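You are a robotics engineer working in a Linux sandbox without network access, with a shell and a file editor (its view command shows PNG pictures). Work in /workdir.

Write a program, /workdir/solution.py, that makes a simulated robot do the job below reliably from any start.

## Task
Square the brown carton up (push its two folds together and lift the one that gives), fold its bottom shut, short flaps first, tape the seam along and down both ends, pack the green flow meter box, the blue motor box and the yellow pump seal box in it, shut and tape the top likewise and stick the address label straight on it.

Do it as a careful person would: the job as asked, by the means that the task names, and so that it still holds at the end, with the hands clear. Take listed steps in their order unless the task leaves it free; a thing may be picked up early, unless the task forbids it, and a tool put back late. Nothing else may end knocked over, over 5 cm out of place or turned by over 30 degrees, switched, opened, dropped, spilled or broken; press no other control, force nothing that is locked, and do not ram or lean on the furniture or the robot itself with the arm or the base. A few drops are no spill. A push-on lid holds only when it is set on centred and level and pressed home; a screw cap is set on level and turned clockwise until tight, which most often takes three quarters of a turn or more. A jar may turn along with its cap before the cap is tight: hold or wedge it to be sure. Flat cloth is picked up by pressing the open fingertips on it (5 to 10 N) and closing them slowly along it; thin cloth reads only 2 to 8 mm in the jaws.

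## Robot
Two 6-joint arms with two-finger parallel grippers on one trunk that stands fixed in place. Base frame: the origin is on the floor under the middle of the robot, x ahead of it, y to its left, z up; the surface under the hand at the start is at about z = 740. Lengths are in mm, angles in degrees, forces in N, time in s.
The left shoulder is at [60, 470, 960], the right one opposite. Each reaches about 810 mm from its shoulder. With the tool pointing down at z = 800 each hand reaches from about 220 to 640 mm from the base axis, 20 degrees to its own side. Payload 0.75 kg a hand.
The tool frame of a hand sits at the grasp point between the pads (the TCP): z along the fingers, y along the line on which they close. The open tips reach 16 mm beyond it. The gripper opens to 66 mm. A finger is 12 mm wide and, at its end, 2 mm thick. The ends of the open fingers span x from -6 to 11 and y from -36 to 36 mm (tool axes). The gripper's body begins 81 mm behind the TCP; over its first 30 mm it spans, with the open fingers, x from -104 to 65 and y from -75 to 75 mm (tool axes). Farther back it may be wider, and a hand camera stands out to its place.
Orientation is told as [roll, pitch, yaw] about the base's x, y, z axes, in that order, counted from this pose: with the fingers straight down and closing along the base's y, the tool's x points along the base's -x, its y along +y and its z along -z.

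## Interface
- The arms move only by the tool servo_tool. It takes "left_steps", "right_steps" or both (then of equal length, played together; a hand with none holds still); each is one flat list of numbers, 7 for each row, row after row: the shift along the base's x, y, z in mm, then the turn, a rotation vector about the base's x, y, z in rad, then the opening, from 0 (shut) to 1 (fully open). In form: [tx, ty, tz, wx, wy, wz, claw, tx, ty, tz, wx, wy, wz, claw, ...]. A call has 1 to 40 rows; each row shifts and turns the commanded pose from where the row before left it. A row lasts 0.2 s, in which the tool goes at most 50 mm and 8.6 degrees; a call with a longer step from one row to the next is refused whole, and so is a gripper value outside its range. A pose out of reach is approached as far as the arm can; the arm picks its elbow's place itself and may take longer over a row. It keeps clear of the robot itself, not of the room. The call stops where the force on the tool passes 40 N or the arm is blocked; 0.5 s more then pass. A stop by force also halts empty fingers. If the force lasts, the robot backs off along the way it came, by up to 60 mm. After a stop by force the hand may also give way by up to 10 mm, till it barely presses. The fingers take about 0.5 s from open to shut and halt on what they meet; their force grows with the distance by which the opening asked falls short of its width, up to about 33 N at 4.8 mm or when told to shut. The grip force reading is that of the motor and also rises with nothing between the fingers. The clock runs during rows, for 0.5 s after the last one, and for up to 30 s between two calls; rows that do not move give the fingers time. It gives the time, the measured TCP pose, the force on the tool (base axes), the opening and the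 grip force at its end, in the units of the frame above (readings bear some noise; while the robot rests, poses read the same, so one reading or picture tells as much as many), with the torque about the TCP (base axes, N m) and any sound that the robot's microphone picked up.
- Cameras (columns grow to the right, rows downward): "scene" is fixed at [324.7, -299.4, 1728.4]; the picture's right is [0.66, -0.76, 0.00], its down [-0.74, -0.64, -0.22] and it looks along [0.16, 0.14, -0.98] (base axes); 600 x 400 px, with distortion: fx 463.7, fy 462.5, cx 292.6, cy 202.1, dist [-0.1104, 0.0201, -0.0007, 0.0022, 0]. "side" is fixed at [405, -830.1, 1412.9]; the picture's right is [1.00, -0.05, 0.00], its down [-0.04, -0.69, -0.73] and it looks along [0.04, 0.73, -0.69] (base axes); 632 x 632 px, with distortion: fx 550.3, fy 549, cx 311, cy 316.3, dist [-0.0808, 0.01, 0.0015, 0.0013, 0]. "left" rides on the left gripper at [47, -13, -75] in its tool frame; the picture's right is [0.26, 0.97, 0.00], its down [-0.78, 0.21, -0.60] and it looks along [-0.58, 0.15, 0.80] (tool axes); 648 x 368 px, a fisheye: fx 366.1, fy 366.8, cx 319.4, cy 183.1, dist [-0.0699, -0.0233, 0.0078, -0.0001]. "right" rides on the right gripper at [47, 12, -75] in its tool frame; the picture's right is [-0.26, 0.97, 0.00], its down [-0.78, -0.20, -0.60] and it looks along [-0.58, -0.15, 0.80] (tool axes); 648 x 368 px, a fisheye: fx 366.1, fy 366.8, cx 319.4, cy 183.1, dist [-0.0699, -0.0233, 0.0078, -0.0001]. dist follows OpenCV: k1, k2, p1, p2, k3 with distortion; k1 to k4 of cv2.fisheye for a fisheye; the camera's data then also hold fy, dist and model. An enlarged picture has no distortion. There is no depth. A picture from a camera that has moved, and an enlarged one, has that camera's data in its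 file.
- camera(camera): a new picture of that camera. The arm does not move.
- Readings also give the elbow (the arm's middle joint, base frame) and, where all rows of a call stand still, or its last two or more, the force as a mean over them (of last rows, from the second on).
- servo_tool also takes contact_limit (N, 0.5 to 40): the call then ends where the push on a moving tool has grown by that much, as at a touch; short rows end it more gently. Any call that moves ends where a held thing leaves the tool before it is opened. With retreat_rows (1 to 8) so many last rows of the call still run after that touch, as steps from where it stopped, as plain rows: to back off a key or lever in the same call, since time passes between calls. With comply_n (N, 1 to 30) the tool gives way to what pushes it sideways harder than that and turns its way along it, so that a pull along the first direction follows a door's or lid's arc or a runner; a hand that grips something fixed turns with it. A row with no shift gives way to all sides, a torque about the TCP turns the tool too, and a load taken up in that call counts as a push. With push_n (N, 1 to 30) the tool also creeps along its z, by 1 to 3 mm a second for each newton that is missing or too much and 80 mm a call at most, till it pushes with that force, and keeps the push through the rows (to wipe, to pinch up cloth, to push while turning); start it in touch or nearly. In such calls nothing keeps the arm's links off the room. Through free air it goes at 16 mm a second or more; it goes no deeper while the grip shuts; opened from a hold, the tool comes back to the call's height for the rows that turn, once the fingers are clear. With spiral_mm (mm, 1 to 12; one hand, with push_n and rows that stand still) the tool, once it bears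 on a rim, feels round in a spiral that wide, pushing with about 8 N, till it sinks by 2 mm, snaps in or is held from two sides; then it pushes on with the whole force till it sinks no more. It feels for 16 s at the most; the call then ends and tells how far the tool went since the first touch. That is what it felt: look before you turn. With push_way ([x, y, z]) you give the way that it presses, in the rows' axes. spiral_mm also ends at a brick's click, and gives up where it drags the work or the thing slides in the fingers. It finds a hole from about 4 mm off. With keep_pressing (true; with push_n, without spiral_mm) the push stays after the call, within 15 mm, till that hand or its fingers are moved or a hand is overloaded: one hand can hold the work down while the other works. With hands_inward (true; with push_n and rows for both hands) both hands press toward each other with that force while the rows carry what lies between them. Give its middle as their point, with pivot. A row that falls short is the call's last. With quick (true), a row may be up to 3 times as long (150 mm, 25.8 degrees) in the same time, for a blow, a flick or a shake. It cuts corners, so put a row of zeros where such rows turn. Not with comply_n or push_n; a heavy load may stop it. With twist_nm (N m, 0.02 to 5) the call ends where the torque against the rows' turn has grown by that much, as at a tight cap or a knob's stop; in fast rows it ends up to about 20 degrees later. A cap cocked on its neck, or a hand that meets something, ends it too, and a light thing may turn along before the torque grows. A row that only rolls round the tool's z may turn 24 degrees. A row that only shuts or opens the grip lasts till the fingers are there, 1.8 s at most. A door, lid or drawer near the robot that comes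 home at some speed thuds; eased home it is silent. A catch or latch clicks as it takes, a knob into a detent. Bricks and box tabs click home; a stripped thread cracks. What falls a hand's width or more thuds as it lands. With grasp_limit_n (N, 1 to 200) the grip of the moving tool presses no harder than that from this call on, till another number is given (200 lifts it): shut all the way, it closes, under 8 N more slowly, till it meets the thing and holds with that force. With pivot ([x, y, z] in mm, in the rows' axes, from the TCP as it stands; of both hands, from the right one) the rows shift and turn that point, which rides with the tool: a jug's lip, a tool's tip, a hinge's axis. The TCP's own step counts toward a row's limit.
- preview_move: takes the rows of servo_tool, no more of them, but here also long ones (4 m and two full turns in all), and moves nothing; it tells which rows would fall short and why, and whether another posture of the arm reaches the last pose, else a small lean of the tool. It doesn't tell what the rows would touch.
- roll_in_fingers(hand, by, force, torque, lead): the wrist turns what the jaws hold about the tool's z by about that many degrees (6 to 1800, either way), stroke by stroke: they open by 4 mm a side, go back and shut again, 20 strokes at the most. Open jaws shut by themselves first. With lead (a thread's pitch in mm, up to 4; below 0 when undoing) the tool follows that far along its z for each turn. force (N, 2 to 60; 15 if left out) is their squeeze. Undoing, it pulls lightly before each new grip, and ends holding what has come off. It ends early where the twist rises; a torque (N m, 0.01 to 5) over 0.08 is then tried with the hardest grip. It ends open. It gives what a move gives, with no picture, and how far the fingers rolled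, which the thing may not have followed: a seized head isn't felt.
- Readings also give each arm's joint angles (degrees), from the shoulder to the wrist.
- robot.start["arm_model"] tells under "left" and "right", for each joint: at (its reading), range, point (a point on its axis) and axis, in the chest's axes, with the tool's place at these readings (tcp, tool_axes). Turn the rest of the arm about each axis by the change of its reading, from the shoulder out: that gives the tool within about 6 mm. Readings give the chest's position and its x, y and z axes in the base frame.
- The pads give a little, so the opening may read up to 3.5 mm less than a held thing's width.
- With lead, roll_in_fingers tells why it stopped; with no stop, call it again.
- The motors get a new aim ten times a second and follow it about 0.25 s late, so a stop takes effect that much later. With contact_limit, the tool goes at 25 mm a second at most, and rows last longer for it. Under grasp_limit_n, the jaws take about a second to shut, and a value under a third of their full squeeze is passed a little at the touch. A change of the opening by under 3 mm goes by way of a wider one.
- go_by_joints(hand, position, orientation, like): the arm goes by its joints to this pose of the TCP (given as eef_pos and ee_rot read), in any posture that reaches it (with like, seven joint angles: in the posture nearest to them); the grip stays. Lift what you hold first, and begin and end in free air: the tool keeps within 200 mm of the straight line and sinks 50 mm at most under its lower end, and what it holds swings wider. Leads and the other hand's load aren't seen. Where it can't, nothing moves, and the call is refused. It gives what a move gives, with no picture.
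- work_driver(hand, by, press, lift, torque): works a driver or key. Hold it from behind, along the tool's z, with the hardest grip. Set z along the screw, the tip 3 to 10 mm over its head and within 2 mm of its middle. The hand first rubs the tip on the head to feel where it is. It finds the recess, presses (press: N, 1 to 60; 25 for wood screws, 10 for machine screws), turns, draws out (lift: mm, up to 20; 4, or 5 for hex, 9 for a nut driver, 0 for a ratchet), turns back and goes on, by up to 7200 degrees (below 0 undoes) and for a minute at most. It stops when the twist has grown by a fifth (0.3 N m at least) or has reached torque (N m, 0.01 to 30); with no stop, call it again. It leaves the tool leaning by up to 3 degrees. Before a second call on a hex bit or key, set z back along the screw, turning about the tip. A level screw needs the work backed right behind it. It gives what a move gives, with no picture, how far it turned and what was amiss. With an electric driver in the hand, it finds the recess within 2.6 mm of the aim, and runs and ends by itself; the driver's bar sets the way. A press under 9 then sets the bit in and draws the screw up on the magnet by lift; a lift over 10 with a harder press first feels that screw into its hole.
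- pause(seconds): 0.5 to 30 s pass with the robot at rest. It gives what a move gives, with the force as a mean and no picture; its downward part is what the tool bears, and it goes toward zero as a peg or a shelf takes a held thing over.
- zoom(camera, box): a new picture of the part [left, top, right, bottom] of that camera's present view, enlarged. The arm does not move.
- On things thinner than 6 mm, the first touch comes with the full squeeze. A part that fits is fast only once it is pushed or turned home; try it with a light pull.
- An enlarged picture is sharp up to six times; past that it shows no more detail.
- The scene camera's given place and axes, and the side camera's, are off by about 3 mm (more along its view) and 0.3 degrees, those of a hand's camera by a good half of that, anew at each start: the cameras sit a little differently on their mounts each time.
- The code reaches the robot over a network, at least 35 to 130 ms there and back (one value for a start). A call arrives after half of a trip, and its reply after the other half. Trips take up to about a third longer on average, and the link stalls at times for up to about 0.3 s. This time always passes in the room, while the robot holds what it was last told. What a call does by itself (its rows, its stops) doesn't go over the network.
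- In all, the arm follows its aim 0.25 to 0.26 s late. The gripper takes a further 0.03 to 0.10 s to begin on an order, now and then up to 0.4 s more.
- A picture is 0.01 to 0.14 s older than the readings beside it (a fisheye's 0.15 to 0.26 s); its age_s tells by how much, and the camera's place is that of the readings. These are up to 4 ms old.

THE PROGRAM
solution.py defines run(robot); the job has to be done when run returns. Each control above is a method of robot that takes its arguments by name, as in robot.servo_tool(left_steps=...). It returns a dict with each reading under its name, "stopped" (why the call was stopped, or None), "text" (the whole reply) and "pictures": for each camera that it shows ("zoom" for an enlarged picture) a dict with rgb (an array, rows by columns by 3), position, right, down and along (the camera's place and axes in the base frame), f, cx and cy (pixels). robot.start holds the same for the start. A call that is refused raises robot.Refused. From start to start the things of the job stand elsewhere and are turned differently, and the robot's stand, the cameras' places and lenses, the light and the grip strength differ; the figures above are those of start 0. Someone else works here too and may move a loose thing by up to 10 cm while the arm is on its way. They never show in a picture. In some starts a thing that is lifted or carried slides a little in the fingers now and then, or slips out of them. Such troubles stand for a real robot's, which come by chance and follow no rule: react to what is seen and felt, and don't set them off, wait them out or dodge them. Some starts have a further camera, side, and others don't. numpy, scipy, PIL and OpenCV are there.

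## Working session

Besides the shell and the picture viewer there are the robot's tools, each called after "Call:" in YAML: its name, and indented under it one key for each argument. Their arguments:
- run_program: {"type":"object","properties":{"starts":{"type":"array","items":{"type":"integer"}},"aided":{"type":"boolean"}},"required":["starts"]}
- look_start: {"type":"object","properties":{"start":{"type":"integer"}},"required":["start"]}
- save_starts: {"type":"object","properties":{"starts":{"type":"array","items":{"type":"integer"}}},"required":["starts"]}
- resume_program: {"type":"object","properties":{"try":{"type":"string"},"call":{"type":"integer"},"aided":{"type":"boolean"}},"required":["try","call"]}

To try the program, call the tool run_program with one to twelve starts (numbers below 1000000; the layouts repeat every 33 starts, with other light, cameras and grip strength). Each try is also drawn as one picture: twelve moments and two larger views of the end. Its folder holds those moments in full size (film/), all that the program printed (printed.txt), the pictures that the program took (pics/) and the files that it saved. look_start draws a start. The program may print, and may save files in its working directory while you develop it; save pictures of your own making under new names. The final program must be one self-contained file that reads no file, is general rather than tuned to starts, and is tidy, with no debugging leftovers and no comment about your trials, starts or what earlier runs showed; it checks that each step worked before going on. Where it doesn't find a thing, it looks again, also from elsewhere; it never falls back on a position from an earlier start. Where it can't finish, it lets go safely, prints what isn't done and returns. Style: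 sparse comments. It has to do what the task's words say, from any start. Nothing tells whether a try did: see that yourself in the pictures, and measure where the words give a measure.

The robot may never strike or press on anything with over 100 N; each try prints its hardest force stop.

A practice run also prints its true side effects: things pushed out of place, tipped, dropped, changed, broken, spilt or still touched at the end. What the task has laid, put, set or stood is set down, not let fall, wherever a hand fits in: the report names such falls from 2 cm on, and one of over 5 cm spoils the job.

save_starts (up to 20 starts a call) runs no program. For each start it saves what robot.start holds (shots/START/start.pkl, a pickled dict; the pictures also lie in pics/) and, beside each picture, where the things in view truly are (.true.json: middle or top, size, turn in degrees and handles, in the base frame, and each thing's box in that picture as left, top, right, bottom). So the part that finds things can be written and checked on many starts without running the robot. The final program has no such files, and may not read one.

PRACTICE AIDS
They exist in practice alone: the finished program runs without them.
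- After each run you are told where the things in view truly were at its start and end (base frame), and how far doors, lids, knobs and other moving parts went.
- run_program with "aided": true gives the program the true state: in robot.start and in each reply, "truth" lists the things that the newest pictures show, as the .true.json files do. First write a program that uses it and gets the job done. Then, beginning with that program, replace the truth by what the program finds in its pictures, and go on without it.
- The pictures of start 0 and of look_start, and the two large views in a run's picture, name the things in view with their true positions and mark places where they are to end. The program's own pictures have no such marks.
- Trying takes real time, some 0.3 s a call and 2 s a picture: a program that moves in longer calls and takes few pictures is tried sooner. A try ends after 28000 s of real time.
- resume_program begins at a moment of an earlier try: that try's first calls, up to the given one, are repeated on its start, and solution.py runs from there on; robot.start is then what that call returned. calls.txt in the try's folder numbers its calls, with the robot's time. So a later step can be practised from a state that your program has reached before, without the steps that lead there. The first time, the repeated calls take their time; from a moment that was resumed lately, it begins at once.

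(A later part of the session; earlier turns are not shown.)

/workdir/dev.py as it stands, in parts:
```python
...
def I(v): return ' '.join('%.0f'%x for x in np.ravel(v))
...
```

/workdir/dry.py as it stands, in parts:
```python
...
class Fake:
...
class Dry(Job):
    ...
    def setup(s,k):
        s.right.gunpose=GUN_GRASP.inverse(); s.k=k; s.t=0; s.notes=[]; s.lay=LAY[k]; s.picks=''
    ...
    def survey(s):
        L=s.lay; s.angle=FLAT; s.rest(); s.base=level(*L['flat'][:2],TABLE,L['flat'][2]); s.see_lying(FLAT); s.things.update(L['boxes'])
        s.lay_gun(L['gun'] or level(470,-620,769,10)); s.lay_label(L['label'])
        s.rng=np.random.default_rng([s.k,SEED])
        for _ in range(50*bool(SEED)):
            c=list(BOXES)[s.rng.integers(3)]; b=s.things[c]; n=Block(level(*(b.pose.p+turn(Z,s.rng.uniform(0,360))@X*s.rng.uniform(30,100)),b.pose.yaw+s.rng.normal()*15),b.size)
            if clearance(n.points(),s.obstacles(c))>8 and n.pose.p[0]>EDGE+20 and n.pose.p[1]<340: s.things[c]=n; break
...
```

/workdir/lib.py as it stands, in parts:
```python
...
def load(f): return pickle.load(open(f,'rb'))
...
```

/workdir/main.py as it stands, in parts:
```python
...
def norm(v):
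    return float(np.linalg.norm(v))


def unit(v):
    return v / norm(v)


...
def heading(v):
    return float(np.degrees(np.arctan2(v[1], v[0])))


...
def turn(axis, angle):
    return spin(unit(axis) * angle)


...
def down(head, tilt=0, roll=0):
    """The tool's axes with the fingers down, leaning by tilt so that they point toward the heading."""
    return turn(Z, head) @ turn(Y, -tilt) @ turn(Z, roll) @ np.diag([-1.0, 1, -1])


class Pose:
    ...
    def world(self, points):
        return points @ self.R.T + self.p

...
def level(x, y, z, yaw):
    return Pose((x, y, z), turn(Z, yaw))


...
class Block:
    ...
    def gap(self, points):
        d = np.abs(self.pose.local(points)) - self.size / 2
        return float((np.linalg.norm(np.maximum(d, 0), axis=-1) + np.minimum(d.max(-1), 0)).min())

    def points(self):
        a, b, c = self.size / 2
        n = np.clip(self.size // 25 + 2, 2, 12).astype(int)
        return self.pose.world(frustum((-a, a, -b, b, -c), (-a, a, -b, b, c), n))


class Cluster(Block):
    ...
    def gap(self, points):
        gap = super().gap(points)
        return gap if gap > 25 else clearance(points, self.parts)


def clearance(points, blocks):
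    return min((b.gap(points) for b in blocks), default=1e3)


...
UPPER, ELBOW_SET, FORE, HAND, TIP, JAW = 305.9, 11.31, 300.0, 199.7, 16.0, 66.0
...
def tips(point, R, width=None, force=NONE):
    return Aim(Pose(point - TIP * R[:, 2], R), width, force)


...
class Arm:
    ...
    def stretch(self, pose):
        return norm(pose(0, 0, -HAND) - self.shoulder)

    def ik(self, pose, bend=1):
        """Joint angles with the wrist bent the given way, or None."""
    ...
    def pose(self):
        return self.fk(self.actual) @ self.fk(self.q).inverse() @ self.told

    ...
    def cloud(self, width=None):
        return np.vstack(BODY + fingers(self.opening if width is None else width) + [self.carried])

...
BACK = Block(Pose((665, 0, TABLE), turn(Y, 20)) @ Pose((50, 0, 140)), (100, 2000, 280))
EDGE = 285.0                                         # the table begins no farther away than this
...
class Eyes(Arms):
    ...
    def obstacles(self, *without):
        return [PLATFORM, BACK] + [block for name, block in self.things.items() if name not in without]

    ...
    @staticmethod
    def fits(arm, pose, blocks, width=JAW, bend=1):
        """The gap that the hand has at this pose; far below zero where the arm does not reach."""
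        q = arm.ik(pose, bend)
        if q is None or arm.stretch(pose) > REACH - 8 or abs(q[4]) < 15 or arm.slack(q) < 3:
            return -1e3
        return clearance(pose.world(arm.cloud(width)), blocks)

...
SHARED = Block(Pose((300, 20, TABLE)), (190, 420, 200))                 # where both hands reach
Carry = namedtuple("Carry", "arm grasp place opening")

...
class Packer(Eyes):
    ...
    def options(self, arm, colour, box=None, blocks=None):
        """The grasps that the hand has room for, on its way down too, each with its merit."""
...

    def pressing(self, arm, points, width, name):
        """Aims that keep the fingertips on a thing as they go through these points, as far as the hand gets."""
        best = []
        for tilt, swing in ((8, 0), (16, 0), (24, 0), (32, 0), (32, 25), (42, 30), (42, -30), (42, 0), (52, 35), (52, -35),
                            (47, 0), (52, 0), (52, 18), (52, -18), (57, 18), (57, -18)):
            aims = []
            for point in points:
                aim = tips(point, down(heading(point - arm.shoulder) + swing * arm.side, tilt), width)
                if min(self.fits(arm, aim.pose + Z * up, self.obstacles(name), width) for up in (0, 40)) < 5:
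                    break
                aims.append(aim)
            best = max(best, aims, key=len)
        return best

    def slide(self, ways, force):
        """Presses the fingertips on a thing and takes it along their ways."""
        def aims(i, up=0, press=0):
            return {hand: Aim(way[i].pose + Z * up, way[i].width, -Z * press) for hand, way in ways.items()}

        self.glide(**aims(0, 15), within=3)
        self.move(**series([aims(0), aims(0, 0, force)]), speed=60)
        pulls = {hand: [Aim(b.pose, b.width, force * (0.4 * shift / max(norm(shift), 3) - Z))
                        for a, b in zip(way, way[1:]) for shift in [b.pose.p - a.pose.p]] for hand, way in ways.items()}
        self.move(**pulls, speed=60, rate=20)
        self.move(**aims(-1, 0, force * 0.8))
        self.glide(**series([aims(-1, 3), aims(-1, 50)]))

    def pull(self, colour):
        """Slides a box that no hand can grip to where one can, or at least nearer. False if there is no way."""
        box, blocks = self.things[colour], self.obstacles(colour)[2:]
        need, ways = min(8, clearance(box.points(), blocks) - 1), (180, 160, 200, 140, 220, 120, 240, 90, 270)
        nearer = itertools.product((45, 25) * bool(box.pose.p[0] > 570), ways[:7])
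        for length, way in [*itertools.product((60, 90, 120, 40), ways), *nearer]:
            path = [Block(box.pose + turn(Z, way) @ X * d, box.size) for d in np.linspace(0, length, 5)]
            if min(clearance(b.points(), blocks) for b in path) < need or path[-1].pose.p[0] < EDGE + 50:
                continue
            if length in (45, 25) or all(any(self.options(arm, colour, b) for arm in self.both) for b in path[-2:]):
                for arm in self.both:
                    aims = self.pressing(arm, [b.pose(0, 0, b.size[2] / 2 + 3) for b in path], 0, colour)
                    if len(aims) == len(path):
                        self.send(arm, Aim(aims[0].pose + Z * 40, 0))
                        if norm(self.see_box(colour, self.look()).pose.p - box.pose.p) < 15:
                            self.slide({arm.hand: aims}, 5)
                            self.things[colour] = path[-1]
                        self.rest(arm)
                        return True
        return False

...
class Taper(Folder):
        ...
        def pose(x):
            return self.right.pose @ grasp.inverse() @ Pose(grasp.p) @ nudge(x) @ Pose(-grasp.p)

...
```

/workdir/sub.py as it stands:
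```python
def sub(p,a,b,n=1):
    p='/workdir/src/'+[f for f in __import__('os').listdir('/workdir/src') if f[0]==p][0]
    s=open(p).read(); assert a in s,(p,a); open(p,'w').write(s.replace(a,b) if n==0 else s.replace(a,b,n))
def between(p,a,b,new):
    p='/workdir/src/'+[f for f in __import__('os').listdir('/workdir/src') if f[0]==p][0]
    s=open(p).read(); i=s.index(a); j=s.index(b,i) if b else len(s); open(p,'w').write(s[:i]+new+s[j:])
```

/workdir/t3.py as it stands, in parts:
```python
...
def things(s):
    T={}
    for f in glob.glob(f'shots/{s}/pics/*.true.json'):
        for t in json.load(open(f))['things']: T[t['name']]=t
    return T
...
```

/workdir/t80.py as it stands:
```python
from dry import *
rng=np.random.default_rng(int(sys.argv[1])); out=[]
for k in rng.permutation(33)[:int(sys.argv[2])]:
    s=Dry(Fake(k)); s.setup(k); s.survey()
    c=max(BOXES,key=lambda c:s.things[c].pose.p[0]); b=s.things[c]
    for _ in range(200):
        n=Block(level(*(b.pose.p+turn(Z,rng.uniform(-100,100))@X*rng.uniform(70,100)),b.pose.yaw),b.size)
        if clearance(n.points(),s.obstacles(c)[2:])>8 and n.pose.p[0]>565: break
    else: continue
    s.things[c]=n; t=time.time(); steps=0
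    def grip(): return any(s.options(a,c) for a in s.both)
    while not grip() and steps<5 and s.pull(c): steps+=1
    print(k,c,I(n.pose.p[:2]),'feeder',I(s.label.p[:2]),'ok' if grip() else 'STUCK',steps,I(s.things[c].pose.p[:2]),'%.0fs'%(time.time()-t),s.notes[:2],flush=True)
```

```bash
cd /workdir; cat > t82.py <<'E'
from dry import *
cases=[(3,'yellow',638,13),(6,'blue',655,-3),(16,'yellow',646,69),(25,'blue',635,17),(0,'blue',662,-35),(18,'yellow',617,28),(18,'yellow',652,-32),(6,'blue',669,-30)]
for k,c,x,y in cases:
    s=Dry(Fake(k)); s.setup(k); s.survey(); b=s.things[c]; b=s.things[c]=Block(level(x,y,b.pose.p[2],b.pose.yaw),b.size)
    p=b.pose(0,0,b.size[2]/2+3); print(k,c,x,y)
    for arm in s.both:
        print('  ',arm.hand,'horizontal',round(norm((p-arm.shoulder)[:2])))
        for swing in (0,18,-18,35,-35):
            row=[]
            for tilt in (32,42,47,52,57,62,68):
                a=tips(p,down(heading(p-arm.shoulder)+swing*arm.side,tilt),0); q=arm.ik(a.pose)
                g={n:v.gap(a.pose.world(arm.cloud(0))) for n,v in {**s.things,'back':BACK}.items() if n!=c}; n=min(g,key=g.get)
                row.append('%3.0f/%3s/%s%3.0f'%(arm.stretch(a.pose),'-' if q is None else '%.0f'%q[4],n[:2],g[n]))
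            if abs(swing)<20: print('     ',swing,*row,sep='  ')
E
./py t82.py; tail -30 runs/095_start270/log.txt | cut -c1-200
```

```text
3 yellow 638 13
   left horizontal 737
       0  623/  -/fe  2  593/  -/fe -2  581/ 22/fe-13  570/ 12/fe-14  561/  -/fe-15  553/  -/fe-16  548/  -/fe-23
       18  629/  -/fe -1  602/  -/fe -9  590/  -/fe-13  580/ 25/fe-20  572/ 21/fe-20  566/ 21/fe-21  561/ 24/fe-23
       -18  629/  -/fe 21  602/  -/fe  7  590/  -/fe -0  580/ 25/fe -8  572/ 21/fe-16  566/ 21/fe-19  561/ 24/fe-23
   right horizontal 753
       0  639/  -/ba 32  609/  -/ba 33  597/  -/ba 33  586/  -/ca 24  577/  -/ca 15  569/  -/ca  5  564/  -/ca -6
       18  645/  -/ba 22  618/  -/ba 28  606/  -/ba 30  596/  -/ca 24  588/  -/ca 15  582/  -/ca  5  577/  -/ca -6
       -18  645/  -/ba 32  618/  -/ba 33  606/  -/ba 33  596/  -/ca 24  588/  -/ca 15  582/  -/ca  5  577/  -/ca -6
6 blue 655 -3
   left horizontal 760
       0  646/  -/ba 20  616/  -/fe 11  603/  -/fe  3  592/  -/fe  1  582/  -/fe -4  575/  -/fe-13  568/  -/fe-18
       18  652/  -/fe 12  625/  -/fe -2  613/  -/fe -4  602/  -/fe-12  594/  -/fe-20  587/  -/fe-20  581/  -/fe-19
       -18  652/  -/ba 20  625/  -/fe 19  613/  -/fe 12  602/  -/fe  4  594/  -/fe -2  587/  -/fe -3  581/  -/fe-11
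   right horizontal 756
       0  642/  -/ba 20  612/  -/ba 21  599/  -/ba 21  588/  -/ba 22  579/ 10/ba 22  571/  -/ca 17  565/  -/ca  6
       18  649/  -/ba 12  621/  -/ba 18  609/  -/ba 20  599/  -/ba 22  590/  -/ba 23  583/  -/ca 17  578/  -/ca  6
       -18  649/  -/ba 20  621/  -/ba 21  609/  -/ba 21  599/  -/ba 22  590/  -/ba 22  583/  -/ca 17  578/  -/ca  6
16 yellow 646 69
   left horizontal 710
       0  596/  -/fe -1  567/ 24/fe -7  554/ 15/fe -8  543/  5/la-11  534/  -/fe-16  527/  -/fe-25  522/  -/fe-35
       18  603/  -/fe -6  575/ 32/fe-19  564/ 25/fe-28  554/ 21/fe-37  546/ 20/fe-28  539/ 22/fe-27  535/ 28/fe-35
       -18  603/  -/la 18  575/ 32/la  4  564/ 25/la -3  554/ 21/fe -8  546/ 20/fe-16  539/ 22/fe-20  535/ 28/fe-18
   right horizontal 796
       0  682/  -/ba 25  653/  -/ba 25  640/  -/ba 26  629/  -/ba 26  620/  -/ba 27  612/  -/ba 27  606/  -/ba 27
       18  688/  -/ba 12  661/  -/ba 17  649/  -/ba 18  639/  -/ba 20  631/  -/ba 19  624/  -/ba 17  619/  -/ba 14
       -18  688/  -/ba 24  661/  -/ba 25  649/  -/ba 26  639/  -/ba 26  631/  -/ba 27  624/  -/ba 27  619/  -/ba 28
25 blue 635 17
   left horizontal 732
       0  618/  -/fe 21  588/ 32/fe 10  575/ 21/fe -1  564/ 12/fe -4  554/  -/fe -5  547/  -/fe -7  541/  -/la-12
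       18  624/  -/fe 16  597/  -/fe  5  585/ 31/fe -1  574/ 25/fe-12  566/ 21/fe-15  559/ 21/fe-15  554/ 25/fe-17
       -18  624/  -/fe 34  597/  -/fe 20  585/ 31/fe 12  574/ 25/fe  4  566/ 21/fe -2  559/ 21/fe -3  554/ 25/fe-11
   right horizontal 753
       0  639/  -/ba 39  609/  -/ba 40  596/  -/ba 40  585/  -/ba 41  575/  9/ba 41  568/  -/ba 41  562/  -/ca 37
       18  646/  -/ba 29  618/  -/ba 34  606/  -/ba 36  596/  -/ba 38  587/  -/ba 38  580/  -/ba 36  575/  -/ba 34
       -18  646/  -/ba 39  618/  -/ba 40  606/  -/ba 40  596/  -/ba 41  587/  -/ba 41  580/  -/ca 41  575/  -/ca 34
0 blue 662 -35
   left horizontal 786
       0  672/  -/fe 11  642/  -/fe -6  629/  -/fe -7  617/  -/fe-12  608/  -/fe-18  600/  -/fe-18  594/  -/fe-18
       18  678/  -/ba  4  650/  -/fe -7  638/  -/fe -9  628/  -/fe-12  619/  -/fe-23  612/  -/fe-24  607/  -/fe-24
       -18  678/  -/ba 13  650/  -/ba 14  638/  -/fe 12  628/  -/fe  4  619/  -/fe -4  612/  -/fe-13  607/  -/fe-21
   right horizontal 743
       0  629/  -/ba 14  599/  -/ba 14  586/ 25/ba 15  575/ 15/ba 15  565/  6/ba 16  558/  -/ba 16  551/  -/ca 14
       18  635/  -/ba  8  607/  -/ba 15  596/  -/ba 15  585/  -/ba 16  577/ 23/ba 16  570/ 21/ba 16  564/ 24/ba 15
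       -18  635/  -/ba 13  607/  -/ba 14  596/  -/ba 15  585/  -/ba 15  577/ 23/ba 16  570/ 21/ba 16  564/ 24/ca 14
18 yellow 617 28
   left horizontal 711
       0  597/  -/fe -1  567/ 24/fe-15  555/ 15/fe-17  544/  6/fe-24  535/  -/fe-32  528/  -/fe-29  522/  -/fe-29
       18  603/  -/fe -1  576/ 32/fe-17  565/ 25/fe-18  555/ 21/fe-24  547/ 20/fe-35  540/ 22/fe-29  536/ 28/fe-29
       -18  603/  -/fe -1  576/ 32/fe-19  565/ 25/fe-21  555/ 21/fe-21  547/ 20/fe-21  540/ 22/fe-20  536/ 28/fe-27
   right horizontal 747
       0  633/  -/fe 39  604/  -/fe 38  591/  -/fe 39  580/ 15/fe 40  571/  6/fe 40  564/  -/fe 41  558/  -/fe 43
       18  639/  -/ba 40  612/  -/ba 45  601/  -/ba 47  591/  -/ba 48  582/  -/ba 48  576/  -/ba 46  571/  -/ba 43
       -18  639/  -/fe 21  612/  -/fe 14  601/  -/fe 14  591/  -/fe 13  582/  -/fe 10  576/  -/fe 12  571/  -/fe 14
18 yellow 652 -32
   left horizontal 776
       0  662/  -/ba 19  633/  -/ba 20  620/  -/ba 20  609/  -/ba 21  600/  -/fe 11  592/  -/fe -1  586/  -/fe -8
       18  668/  -/ba  9  641/  -/ba 14  629/  -/ba 16  619/  -/ba 18  611/  -/fe 11  604/  -/fe -2  599/  -/fe -8
       -18  668/  -/ba 19  641/  -/ba 20  629/  -/ba 20  619/  -/ba 21  611/  -/fe 16  604/  -/fe 11  599/  -/fe 11
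   right horizontal 736
       0  622/  -/ba 19  593/  -/ba 20  580/ 22/ba 20  569/ 12/ba 21  560/  -/ba 21  553/  -/ca 17  547/  -/ca  9
       18  629/  -/ba 13  601/  -/ba 19  590/  -/ba 21  580/ 25/ba 21  572/ 21/ca 18  565/ 21/ca 12  560/ 25/ca  2
       -18  629/  -/ba 19  601/  -/ba 20  590/  -/ba 20  580/ 25/ba 21  572/ 21/ba 21  565/ 21/ba 22  560/ 25/ba 22
6 blue 669 -30
   left horizontal 788
       0  674/  -/ba  7  644/  -/ba  8  631/  -/ba  8  620/  -/ba  9  610/  -/ba  9  602/  -/fe  2  596/  -/fe-11
       18  680/  -/ba -2  652/  -/ba  3  640/  -/ba  5  630/  -/ba  7  621/  -/fe  6  614/  -/fe  2  609/  -/fe -7
       -18  680/  -/ba  7  652/  -/ba  8  640/  -/ba  8  630/  -/ba  9  621/  -/ba  9  614/  -/ba 10  609/  -/ca  7
   right horizontal 751
       0  637/  -/ba  7  607/  -/ba  8  594/  -/ba  8  583/ 18/ba  9  574/  8/ba  9  566/  -/ba 10  560/  -/ca  6
       18  644/  -/ba  2  616/  -/ba  8  604/  -/ba  9  594/  -/ba  9  585/  -/ba  9  578/  -/ba  9  573/  -/ca  6
       -18  644/  -/ba  7  616/  -/ba  8  604/  -/ba  8  594/  -/ba  9  585/  -/ba  9  578/  -/ba 10  573/  -/ca  6
#393 708s pick:1159 L 437 169 801 e -2 -0 1 r0 w50 f6 | C 437 -55 792 y-30 bb=90 fb=90 ft=-28 lb=90 lw=90 rb=90 
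#394 715s put:1165 L 337 156 801 e -2 0 1 r0 w50 f10 | c 396 -126 792 y-30 t90 bb=90 fb=90 ft=-28 lb=90 lw=90 rb=90 
#395 716s put:1166 L 337 156 801 e 1 0 0 r0 w50 f10 | c 396 -126 792 y-30 t90 bb=90 fb=90 ft=-28 lb=90 lw=90 rb=90 
#396 717s put:1167 L 337 156 766 e -1 1 1 r0 w50 f7 F 0 0 -2 | c 396 -126 792 y-30 t90 bb=90 fb=90 ft=-28 lb=90 lw=90 rb=90 
#397 718s release:1173 L 337 156 766 e -0 1 -1 r0 w66 f3 F 0 0 -2 | c 396 -126 792 y-30 t90 bb=90 fb=90 ft=-28 lb=90 lw=90 rb=90 
#398 720s put:1170 L 337 156 826 e 1 0 1 r0 w66 f5 | c 396 -126 792 y-30 t90 bb=90 fb=90 ft=-28 lb=90 lw=90 rb=90 
#399 725s carry:1195 L 318 590 1044 e -2 -0 -0 r0 w66 f8 | C 437 -55 792 y-30 bt=-26 
#401 733s pick:1145 R 284 105 830 e 0 -2 1 r0 w66 f4 | c 396 -126 792 y-30 t90 bb=90 bt=-26 fb=90 ft=-28 lb=90 lw=90 rb=90 
#404 735s pick:1150 R 312 135 795 e 1 -4 -6 r1 w66 f18 | c 396 -126 792 y-30 t90 bb=90 bt=-26 fb=90 ft=-28 lb=90 lw=90 rb=90 
#405 735s pick:1150 R 312 135 795 e 2 2 -0 r1 w66 f18 | c 396 -126 792 y-30 t90 bb=90 bt=-26 fb=90 ft=-28 lb=90 lw=90 rb=90 
#406 736s pick:1150 R 312 135 795 e -0 1 2 r0 w66 f23 | c 396 -126 792 y-30 t90 bb=90 bt=-26 fb=90 ft=-28 lb=90 lw=90 rb=90 
#407 737s pick:1151 R 312 135 765 e -0 0 7 r1 w66 f19 | c 396 -126 792 y-30 t90 bb=90 fb=90 ft=-28 lb=90 lw=90 rb=90 
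#408 739s pick:1152 R 312 135 765 e -1 2 7 r1 w50 f15 | c 396 -126 792 y-30 t90 bb=90 fb=90 ft=-28 lb=90 lw=90 rb=90 
#409 740s pick:1159 R 312 135 800 e -2 -1 -0 r0 w50 f11 | c 396 -126 792 y-30 t90 bb=90 bt=-26 fb=90 ft=-28 lb=90 lw=90 rb=90 
#410 746s put:1165 R 399 -170 980 e -1 1 4 r1 w50 f19 | c 396 -126 792 y-30 t90 bb=90 bt=-26 fb=90 ft=-28 lw=90 rb=90 
#411 747s put:1166 R 399 -170 860 e -1 -0 1 r0 w50 f3 | c 396 -126 792 y-30 t90 bb=90 bt=-26 fb=90 ft=-28 lb=90 rb=90 
#412 749s put:1167 R 399 -170 790 e 0 -0 3 r0 w50 f8 F 0 0 -2 | c 396 -126 792 y-30 t90 bb=90 bt=-26 fb=90 lb=90 lw=90 rb=90 
#413 751s release:1173 R 399 -170 790 e 0 -0 3 r0 w62 f3 F 0 0 -2 | c 396 -126 792 y-30 t90 bb=90 bt=-26 fb=90 lb=90 lw=90 rb=90 
#414 754s put:1170 R 399 -170 960 e 2 0 -2 r0 w62 f6 | c 396 -126 792 y-30 t90 bb=90 bt=-26 fb=90 ft=-28 lw=90 rb=90 
#415 757s carry:1195 R 318 -590 1044 e -1 2 4 r0 w62 f10 | C 437 -55 792 y-30 bt=-26 
TROUBLE Trouble('the boxes do not get into the carton') pack_all:2263 pack:1257
  fit finder 0.93 812 396 -126 -30 1 -27 -0 -27 2 0.1s | C 437 -55 792 y-30 bt=-26
TROUBLE Trouble('the boxes do not get into the carton') pack_all:2263 pack:1257
  fit finder 0.95 812 396 -126 -30 1 -27 -0 -27 2 0.1s | C 437 -55 792 y-30 bt=-26
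TROUBLE Trouble('the boxes do not get into the carton') pack_all:2263 pack:1257
  fit finder 0.95 809 396 -127 -30 1 -28 -0 -26 2 0.1s | C 437 -55 792 y-30 bt=-26
TROUBLE Trouble('the boxes do not get into the carton') pack_all:2263 pack:1257
  fit finder 0.92 783 395 -127 -30 1 -28 -0 -26 2 0.1s | C 437 -55 792 y-30 bt=-26
TROUBLE Trouble('the boxes do not get into the carton') pack_all:2263 pack:1257
GAVE UP pack
```

```bash
cd /workdir; cat > e10.py <<'E'
from sub import *
between('f','''        best = []
        for tilt, swing in ((8, 0), (16, 0)''','''    def slide(self, ways, force):''','''        best, blocks = [], self.obstacles(name)
        for tilts, swing in LEANS:
            aims = []
            for point in points:
                head = heading(point - arm.shoulder) + swing * arm.side
                aim = next((aim for tilt in tilts for aim in [tips(point, down(head, tilt), width)]
                            if all(self.fits(arm, aim.pose + Z * up, blocks, width) >= 5 for up in (0, 40))), None)
                if aim is None:
                    break
                aims.append(aim)
            best = max(best, aims, key=len)
        return best

''')
sub('f','''Carry = namedtuple(''','''LEANS = [([8], 0), ([16], 0), ([24], 0), ([32], 0), ([32], 25), ([42], 30), ([42], -30), ([42], 0), ([52], 35),
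         ([52], -35), *((range(30, 60), swing) for swing in (0, 18, -18))]     # tilts and swing of a pressing hand
Carry = namedtuple(''')
E
./py e10.py; ./mk; (./py t80.py 1 33 > d1.txt &  ./py t80.py 2 33 > d2.txt; wait); cat d1.txt d2.txt | grep -v "ok 0" | cut -c1-200
```

```text
3 yellow 638 13 feeder 518 160 STUCK 0 638 13 1s []
27 blue 640 98 feeder 568 210 ok 2 538 77 1s []
6 blue 655 -3 feeder 568 160 STUCK 0 655 -3 0s []
16 yellow 646 69 feeder 596 201 ok 1 586 69 0s []
25 blue 634 86 feeder 533 171 ok 1 589 8 0s []
15 yellow 567 31 feeder 615 117 ok 1 507 31 0s []
26 yellow 650 -70 feeder 518 60 ok 3 470 -70 1s []
20 yellow 582 257 feeder 666 225 ok 1 522 257 0s []
31 yellow 567 43 feeder 572 167 ok 1 507 43 0s []
12 yellow 685 114 feeder 594 225 STUCK 0 685 114 1s []
4 green 585 82 feeder 617 -58 ok 1 525 82 0s []
8 yellow 566 44 feeder 498 168 ok 1 510 23 0s []
0 blue 662 -35 feeder 533 118 STUCK 0 662 -35 1s []
18 yellow 617 28 feeder 475 156 STUCK 0 617 28 1s []
26 yellow 630 -124 feeder 518 60 ok 1 630 -244 0s []
27 blue 646 104 feeder 568 210 ok 1 562 73 0s []
6 blue 651 12 feeder 568 160 STUCK 0 651 12 0s []
25 blue 635 17 feeder 533 171 ok 1 575 17 0s []
10 yellow 585 25 feeder 544 183 ok 1 525 25 0s []
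12 yellow 611 3 feeder 594 225 ok 1 611 -37 0s []
22 yellow 634 -82 feeder 543 89 ok 1 574 -82 0s []
15 yellow 575 22 feeder 615 117 ok 1 515 22 0s []
16 yellow 635 -76 feeder 596 201 ok 1 575 -76 0s []
31 yellow 566 46 feeder 572 167 ok 1 506 46 0s []
32 yellow 568 60 feeder 568 160 ok 1 508 60 0s []
18 yellow 652 -32 feeder 475 156 STUCK 0 652 -32 1s []
0 blue 649 -29 feeder 533 118 ok 1 604 -107 1s []
3 yellow 645 11 feeder 518 160 STUCK 0 645 11 1s []
4 green 579 61 feeder 617 -58 ok 1 519 61 0s []
8 yellow 568 34 feeder 498 168 ok 1 508 34 0s []
```

```bash
cd /workdir; cat > t83.py <<'E'
from dry import *
cases=[(0,'blue',662,-35),(18,'yellow',617,28),(18,'yellow',652,-32),(6,'blue',669,-30)]
for k,c,x,y in cases:
    s=Dry(Fake(k)); s.setup(k); s.survey(); b=s.things[c]; b=s.things[c]=Block(level(x,y,b.pose.p[2],b.pose.yaw),b.size)
    p=b.pose(0,0,b.size[2]/2+3); print(k,c,x,y); arm=s.right
    for tilt in range(44,58,2):
        row=[]
        for up in (0,15,40):
            a=tips(p+Z*up,down(heading(p-arm.shoulder),tilt),0); q=arm.ik(a.pose)
            row.append('%3.0f/%s/%s'%(arm.stretch(a.pose),'-' if q is None else I(q[[1,2,4]]),round(s.fits(arm,a.pose,s.obstacles(c),0))))
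        print('     ',tilt,*row,sep='  ')
E
./py t83.py
```

```text
0 blue 662 -35
       44  593/-/-1000  593/68 35 33/-1000  593/65 35 36/-1000
       46  588/68 39 27/-1000  588/66 39 29/-1000  588/64 39 31/28
       48  583/66 43 23/-1000  583/65 43 24/20  583/62 43 27/29
       50  579/65 46 19/-1000  578/64 46 20/20  578/61 46 22/29
       52  575/65 48 15/-1000  574/63 49 16/20  573/60 49 18/29
       54  571/64 51 11/-1000  569/62 51 12/-1000  568/60 52 14/-1000
       56  567/64 53 7/-1000  565/62 53 9/-1000  564/59 54 11/-1000
18 yellow 617 28
       44  598/-/-1000  598/-/-1000  597/-/-1000
       46  593/-/-1000  592/-/-1000  592/66 36 32/-1000
       48  589/-/-1000  588/68 40 25/-1000  587/65 40 27/62
       50  584/-/-1000  583/67 43 21/-1000  582/64 44 23/62
       52  580/68 45 15/-1000  579/66 46 16/-1000  577/63 47 19/62
       54  576/67 47 12/-1000  575/65 48 13/-1000  573/62 49 15/-1000
       56  572/67 50 8/-1000  571/65 50 9/-1000  569/62 51 11/-1000
18 yellow 652 -32
       44  588/-/-1000  587/66 40 30/-1000  587/64 40 32/34
       46  583/67 43 24/-1000  582/65 44 25/-1000  581/62 44 28/34
       48  578/66 46 20/-1000  577/64 47 21/25  576/61 47 23/34
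       50  573/65 49 16/-1000  572/63 50 17/25  571/60 50 19/34
       52  569/65 51 12/-1000  568/63 52 13/-1000  567/60 53 15/34
       54  565/64 53 8/-1000  564/62 54 10/-1000  562/59 55 12/-1000
       56  562/-/-1000  560/62 56 6/-1000  558/59 57 8/-1000
6 blue 669 -30
       44  602/-/-1000  602/-/-1000  602/-/-1000
       46  597/-/-1000  596/-/-1000  596/67 32 35/-1000
       48  592/-/-1000  591/68 37 28/-1000  591/65 37 30/-1000
       50  587/-/-1000  587/67 40 23/-1000  586/64 41 25/22
       52  583/67 43 18/-1000  582/66 44 19/-1000  581/63 44 21/22
       54  579/67 46 14/-1000  578/65 46 15/-1000  577/62 47 17/23
       56  575/66 48 10/-1000  574/64 49 11/-1000  573/61 49 13/-1000
```

```bash
cd /workdir; cat > e11.py <<'E'
from sub import *
between('f','''    def pressing(self, arm, points, width, name):''','''    def slide(self, ways, force):''','''    def pressing(self, arm, points, width, name, strained=False):
        """Aims that keep the fingertips on a thing as they go through these points, as far as the hand gets."""
        best, blocks, slack = [], self.obstacles(name), 0.7 if strained else 3
        for tilts, swing in STRAINED if strained else LEANS:
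            aims = []
            for point in points:
                head = heading(point - arm.shoulder) + swing * arm.side
                found = [aim for aim in (tips(point, down(head, tilt), width) for tilt in tilts)
                         if all(self.fits(arm, aim.pose + Z * up, blocks, width, slack=slack) >= 5 for up in (0, 40))]
                if not found:
                    break
                aims.append(found[len(found) // 2])
            best = max(best, aims, key=len)
        return best

''')
between('f','''LEANS = [(''','''Carry = namedtuple(''','''LEANS = [([tilt], swing) for tilt, swing in ((8, 0), (16, 0), (24, 0), (32, 0), (32, 25), (42, 30), (42, -30), (42, 0),
                                             (52, 35), (52, -35))]      # of a hand that presses on a thing
STRAINED = [(range(24, 62), swing) for swing in (0, 18, -18)]           # likewise, at the end of its reach
''')
between('f','''        nearer = itertools.product((45, 25)''','''                    if len(aims) == len(path):''','''        tries = [*itertools.product([False], (60, 90, 120, 40), ways),
                 *itertools.product([True] * bool(box.pose.p[0] > 570), (50, 25), ways[:7])]
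        for strained, length, way in tries:
            path = [Block(box.pose + turn(Z, way) @ X * d, box.size) for d in np.linspace(0, length, 5)]
            if min(clearance(b.points(), blocks) for b in path) < need or path[-1].pose.p[0] < EDGE + 50:
                continue
            if strained or all(any(self.options(arm, colour, b) for arm in self.both) for b in path[-2:]):
                for arm in self.both:
                    aims = self.pressing(arm, [b.pose(0, 0, b.size[2] / 2 + 3) for b in path], 0, colour, strained)
''')
sub('e','def fits(arm, pose, blocks, width=JAW, bend=1):','def fits(arm, pose, blocks, width=JAW, bend=1, slack=3):')
sub('e','or arm.slack(q) < 3:','or arm.slack(q) < slack:')
E
./py e11.py; ./mk; (./py t80.py 1 33 > d1.txt &  ./py t80.py 2 33 > d2.txt; wait); cat d1.txt d2.txt | grep -v "ok 0" | cut -c1-200; ./py -c "
import pickle
s=pickle.load(open('shots/0/start.pkl','rb')); print(s['arm_model']['right']['range'])"
```

```text
3 yellow 638 13 feeder 518 160 STUCK 0 638 13 1s []
27 blue 640 98 feeder 568 210 ok 2 530 98 1s []
6 blue 655 -3 feeder 568 160 STUCK 0 655 -3 0s []
16 yellow 646 69 feeder 596 201 ok 1 596 69 1s []
25 blue 634 86 feeder 533 171 ok 2 530 49 1s []
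15 yellow 567 31 feeder 615 117 ok 1 507 31 0s []
26 yellow 650 -70 feeder 518 60 ok 3 460 -70 3s []
20 yellow 582 257 feeder 666 225 ok 1 522 257 0s []
31 yellow 567 43 feeder 572 167 ok 1 507 43 0s []
12 yellow 685 114 feeder 594 225 STUCK 0 685 114 1s []
4 green 585 82 feeder 617 -58 ok 1 525 82 0s []
8 yellow 566 44 feeder 498 168 ok 1 529 30 1s []
0 blue 662 -35 feeder 533 118 ok 2 612 -95 1s []
18 yellow 617 28 feeder 475 156 STUCK 0 617 28 1s []
26 yellow 630 -124 feeder 518 60 ok 1 630 -244 0s []
27 blue 646 104 feeder 568 210 ok 1 562 73 0s []
6 blue 651 12 feeder 568 160 STUCK 0 651 12 0s []
25 blue 635 17 feeder 533 171 ok 1 585 17 1s []
10 yellow 585 25 feeder 544 183 ok 1 525 25 0s []
12 yellow 611 3 feeder 594 225 ok 2 556 98 1s []
22 yellow 634 -82 feeder 543 89 ok 1 574 -82 0s []
15 yellow 575 22 feeder 615 117 ok 1 515 22 0s []
16 yellow 635 -76 feeder 596 201 ok 1 575 -76 0s []
31 yellow 566 46 feeder 572 167 ok 1 506 46 0s []
32 yellow 568 60 feeder 568 160 ok 1 508 60 0s []
18 yellow 652 -32 feeder 475 156 ok 2 542 -32 1s []
0 blue 649 -29 feeder 533 118 ok 2 543 -9 1s []
3 yellow 645 11 feeder 518 160 STUCK 0 645 11 0s []
4 green 579 61 feeder 617 -58 ok 1 519 61 0s []
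8 yellow 568 34 feeder 498 168 ok 1 508 34 0s []
[[-175.0, 175.0], [-104.0, 70.0], [0.0, 0.0], [2.0, 178.0], [-175.0, 175.0], [-105.0, 126.0], [-175.0, 175.0]]
```

```bash
cd /workdir; cat > e12.py <<'E'
from sub import *
sub('f','''                for arm in self.both:
                    aims = self.pressing(arm, [b.pose(0, 0, b.size[2] / 2 + 3) for b in path], 0, colour, strained)
''','''                for arm in self.both:
                    spot = Z * (box.size[2] / 2 + 3) + unit((arm.shoulder - box.pose.p) * (1, 1, 0)) * lead * strained
                    aims = self.pressing(arm, [b.pose.p + spot for b in path], 0, colour, strained)
''')
sub('f','''        tries = [*itertools''','''        lead = max(0, box.size[:2].min() / 2 - 0.55 * box.size[2])      # pressed any nearer, it would tip
        tries = [*itertools''')
E
./py e12.py; ./mk; (./py t80.py 1 33 > d1.txt &  ./py t80.py 2 33 > d2.txt; wait); cat d1.txt d2.txt | grep -v "ok [012]" | cut -c1-200; (N=2 ./py dry.py 0 3 6 12 > /tmp/n_a.txt & N=2 ./py dry.py 14 21 29 32 > /tmp/n_b.txt; wait); cat /tmp/n_a.txt /tmp/n_b.txt | cut -c1-170; cat devsol.py; grep -n "setdefault" dev.py
```

```text
6 blue 655 -3 feeder 568 160 STUCK 0 655 -3 0s []
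26 yellow 650 -70 feeder 518 60 ok 3 460 -70 3s []
12 yellow 685 114 feeder 594 225 STUCK 0 685 114 1s []
6 blue 651 12 feeder 568 160 STUCK 0 651 12 0s []
3 yellow 645 11 feeder 518 160 STUCK 0 645 11 1s []
0 826s 420 -180 -90  Lg22>423,170 Ly22>315,278 slider Lb38>531,242 slidelr Lg30>333,152 [10] Rg22>454,-110 Lb22>333,152 [8] Rb30>383,-69 Ly22>333,152 [2] Ry30>407,-172 =>
      release:1196 {'r-table': -13}
      take_label:2159 {'l-label': -11}
3 797s 420 -165 -100  slidel Ly22>459,278 slidelr Lg22>315,152 [10] Rg22>454,-110 Lb22>333,152 [8] Rb30>383,-69 Ly22>333,152 [2] Ry30>407,-172 => ok
      release:1196 {'r-table': -13}
      take_label:2159 {'l-label': -11}
6 792s 420 -150 -90  Ly22>441,170 slidel Rb30>495,44 slidelr [9] Rg30>454,-110 Lb22>333,152 [8] Rb30>383,-69 Ly22>333,152 [2] Ry30>407,-172 => ok
      release:1196 {'r-table': -13}
      take_label:2159 {'l-label': -11}
12 810s 420 0 -90  Lb22>477,188 slidel Ly30>531,332 slidelr Lg22>333,152 [10] Rg22>454,-110 Lb22>333,152 [8] Rb30>383,-69 Ly38>333,152 [2] Ry30>407,-172 => ok
      lift_by_flap:1540 right stretch 609
      release:1196 {'r-table': -13}
14 830s 420 -195 -90  Ly22>441,116 slidel Rg22>495,26 slidelr Lb22>315,278 Lg22>333,152 [10] Rg22>439,-120 Lb22>315,170 [8] Rb30>368,-79 Ly22>315,170 [2] Ry30>392,-182 =>
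      release:1196 {'r-table': -13}
      take_label:2158 {'l-label': -1}
21 847s 390 -180 -80  Lb30>459,170 slidel Lg22>369,278 slider slidelr Ly22>459,278 Lg22>333,152 [10] Rg22>454,-110 Lb22>333,152 [8] Rb30>383,-69 Ly22>333,152 [2] Ry30>407
      release:1196 {'r-table': -13}
      take_label:2158 {'l-label': -8}
29 800s 405 -195 -90  Ly6>423,260 Lb22>315,278 slidel slidelr Lg22>333,152 [10] Rg22>454,-110 Lb22>333,152 [8] Rb30>383,-69 Ly22>333,152 [2] Ry30>407,-172 => ok
      release:1196 {'r-table': -13}
      take_label:2159 {'l-label': -11}
32 809s 420 -150 -90  Ly22>441,278 slidel slidelr Lb22>315,278 Lg22>333,152 [10] Rg22>454,-110 Lb22>333,152 [8] Rb30>383,-69 Ly22>333,152 [2] Ry30>407,-172 => ok
      release:1196 {'r-table': -13}
      take_label:2159 {'l-label': -11}
import sys; sys.path.insert(0,'/workdir')
from dev import *
STOP=open('/workdir/stop.txt').read().strip()
TRIES=3
NAMES='survey square stand shut1 tape1 flip pack shut2 tape2 label'.split()
class D(DevMixin,Job):
    def attempt(s,step):
        n=[]
        def f():
            try: return step()
            except (Trouble,s.robot.Refused) as e:
                w=[f'{x.name}:{x.lineno}' for x in traceback.extract_tb(e.__traceback__)][1:5]
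                log('TROUBLE',repr(e)[:200],*w); print('%.0fs'%s.robot.t,str(e)[:90],w[1:3]); s.look(); n.append(1)
                if len(n)>=TRIES: raise SystemError('enough')
                raise
        return super().attempt(f)
def run(robot):
    s,name=D.begin(robot); S=[f for _,f in s.steps()]
    for n,f in list(zip(NAMES,S))[NAMES.index(name)+1 if name else 0:]:
        try: bad=s.attempt(f)
        except Exception as e:
            log(traceback.format_exc()); print(n,repr(e)[:200],[f.lineno for f in traceback.extract_tb(e.__traceback__)][1:6]); s.look(); return
        if bad: print('GAVE UP',n); log('GAVE UP',n); return
        s.mark(n)
        if n==STOP: s.look(); return
3:os.environ.setdefault('OMP_NUM_THREADS','1')
98:        s=cls.__new__(cls); s.__dict__,r.n,name=pickle.load(open(f,'rb')); s.robot=r; s.__dict__.setdefault('gun_home',None); s.__dict__.setdefault('doubted',None); s.__dict__.setdefault('last_carried',None); s.__dict__.setdefault('strips',[]); s.__dict__.setdefault('leeway',dict.fromkeys(BOXES,-2)); s.__dict__.setdefault('pushed',{'long','short'}); s.t0=r.t; s.carton and s.stand(s.carton,s.flaps); log('RESUME',name,f,key(robot.start)); return s,name
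```

```bash
cd /workdir; printf '269 steep\n277 flat\n' > cams.txt; cat stop.txt inject.txt; cp main.py main_096.py; cp devsol.py solution.py
```

```text
label
```

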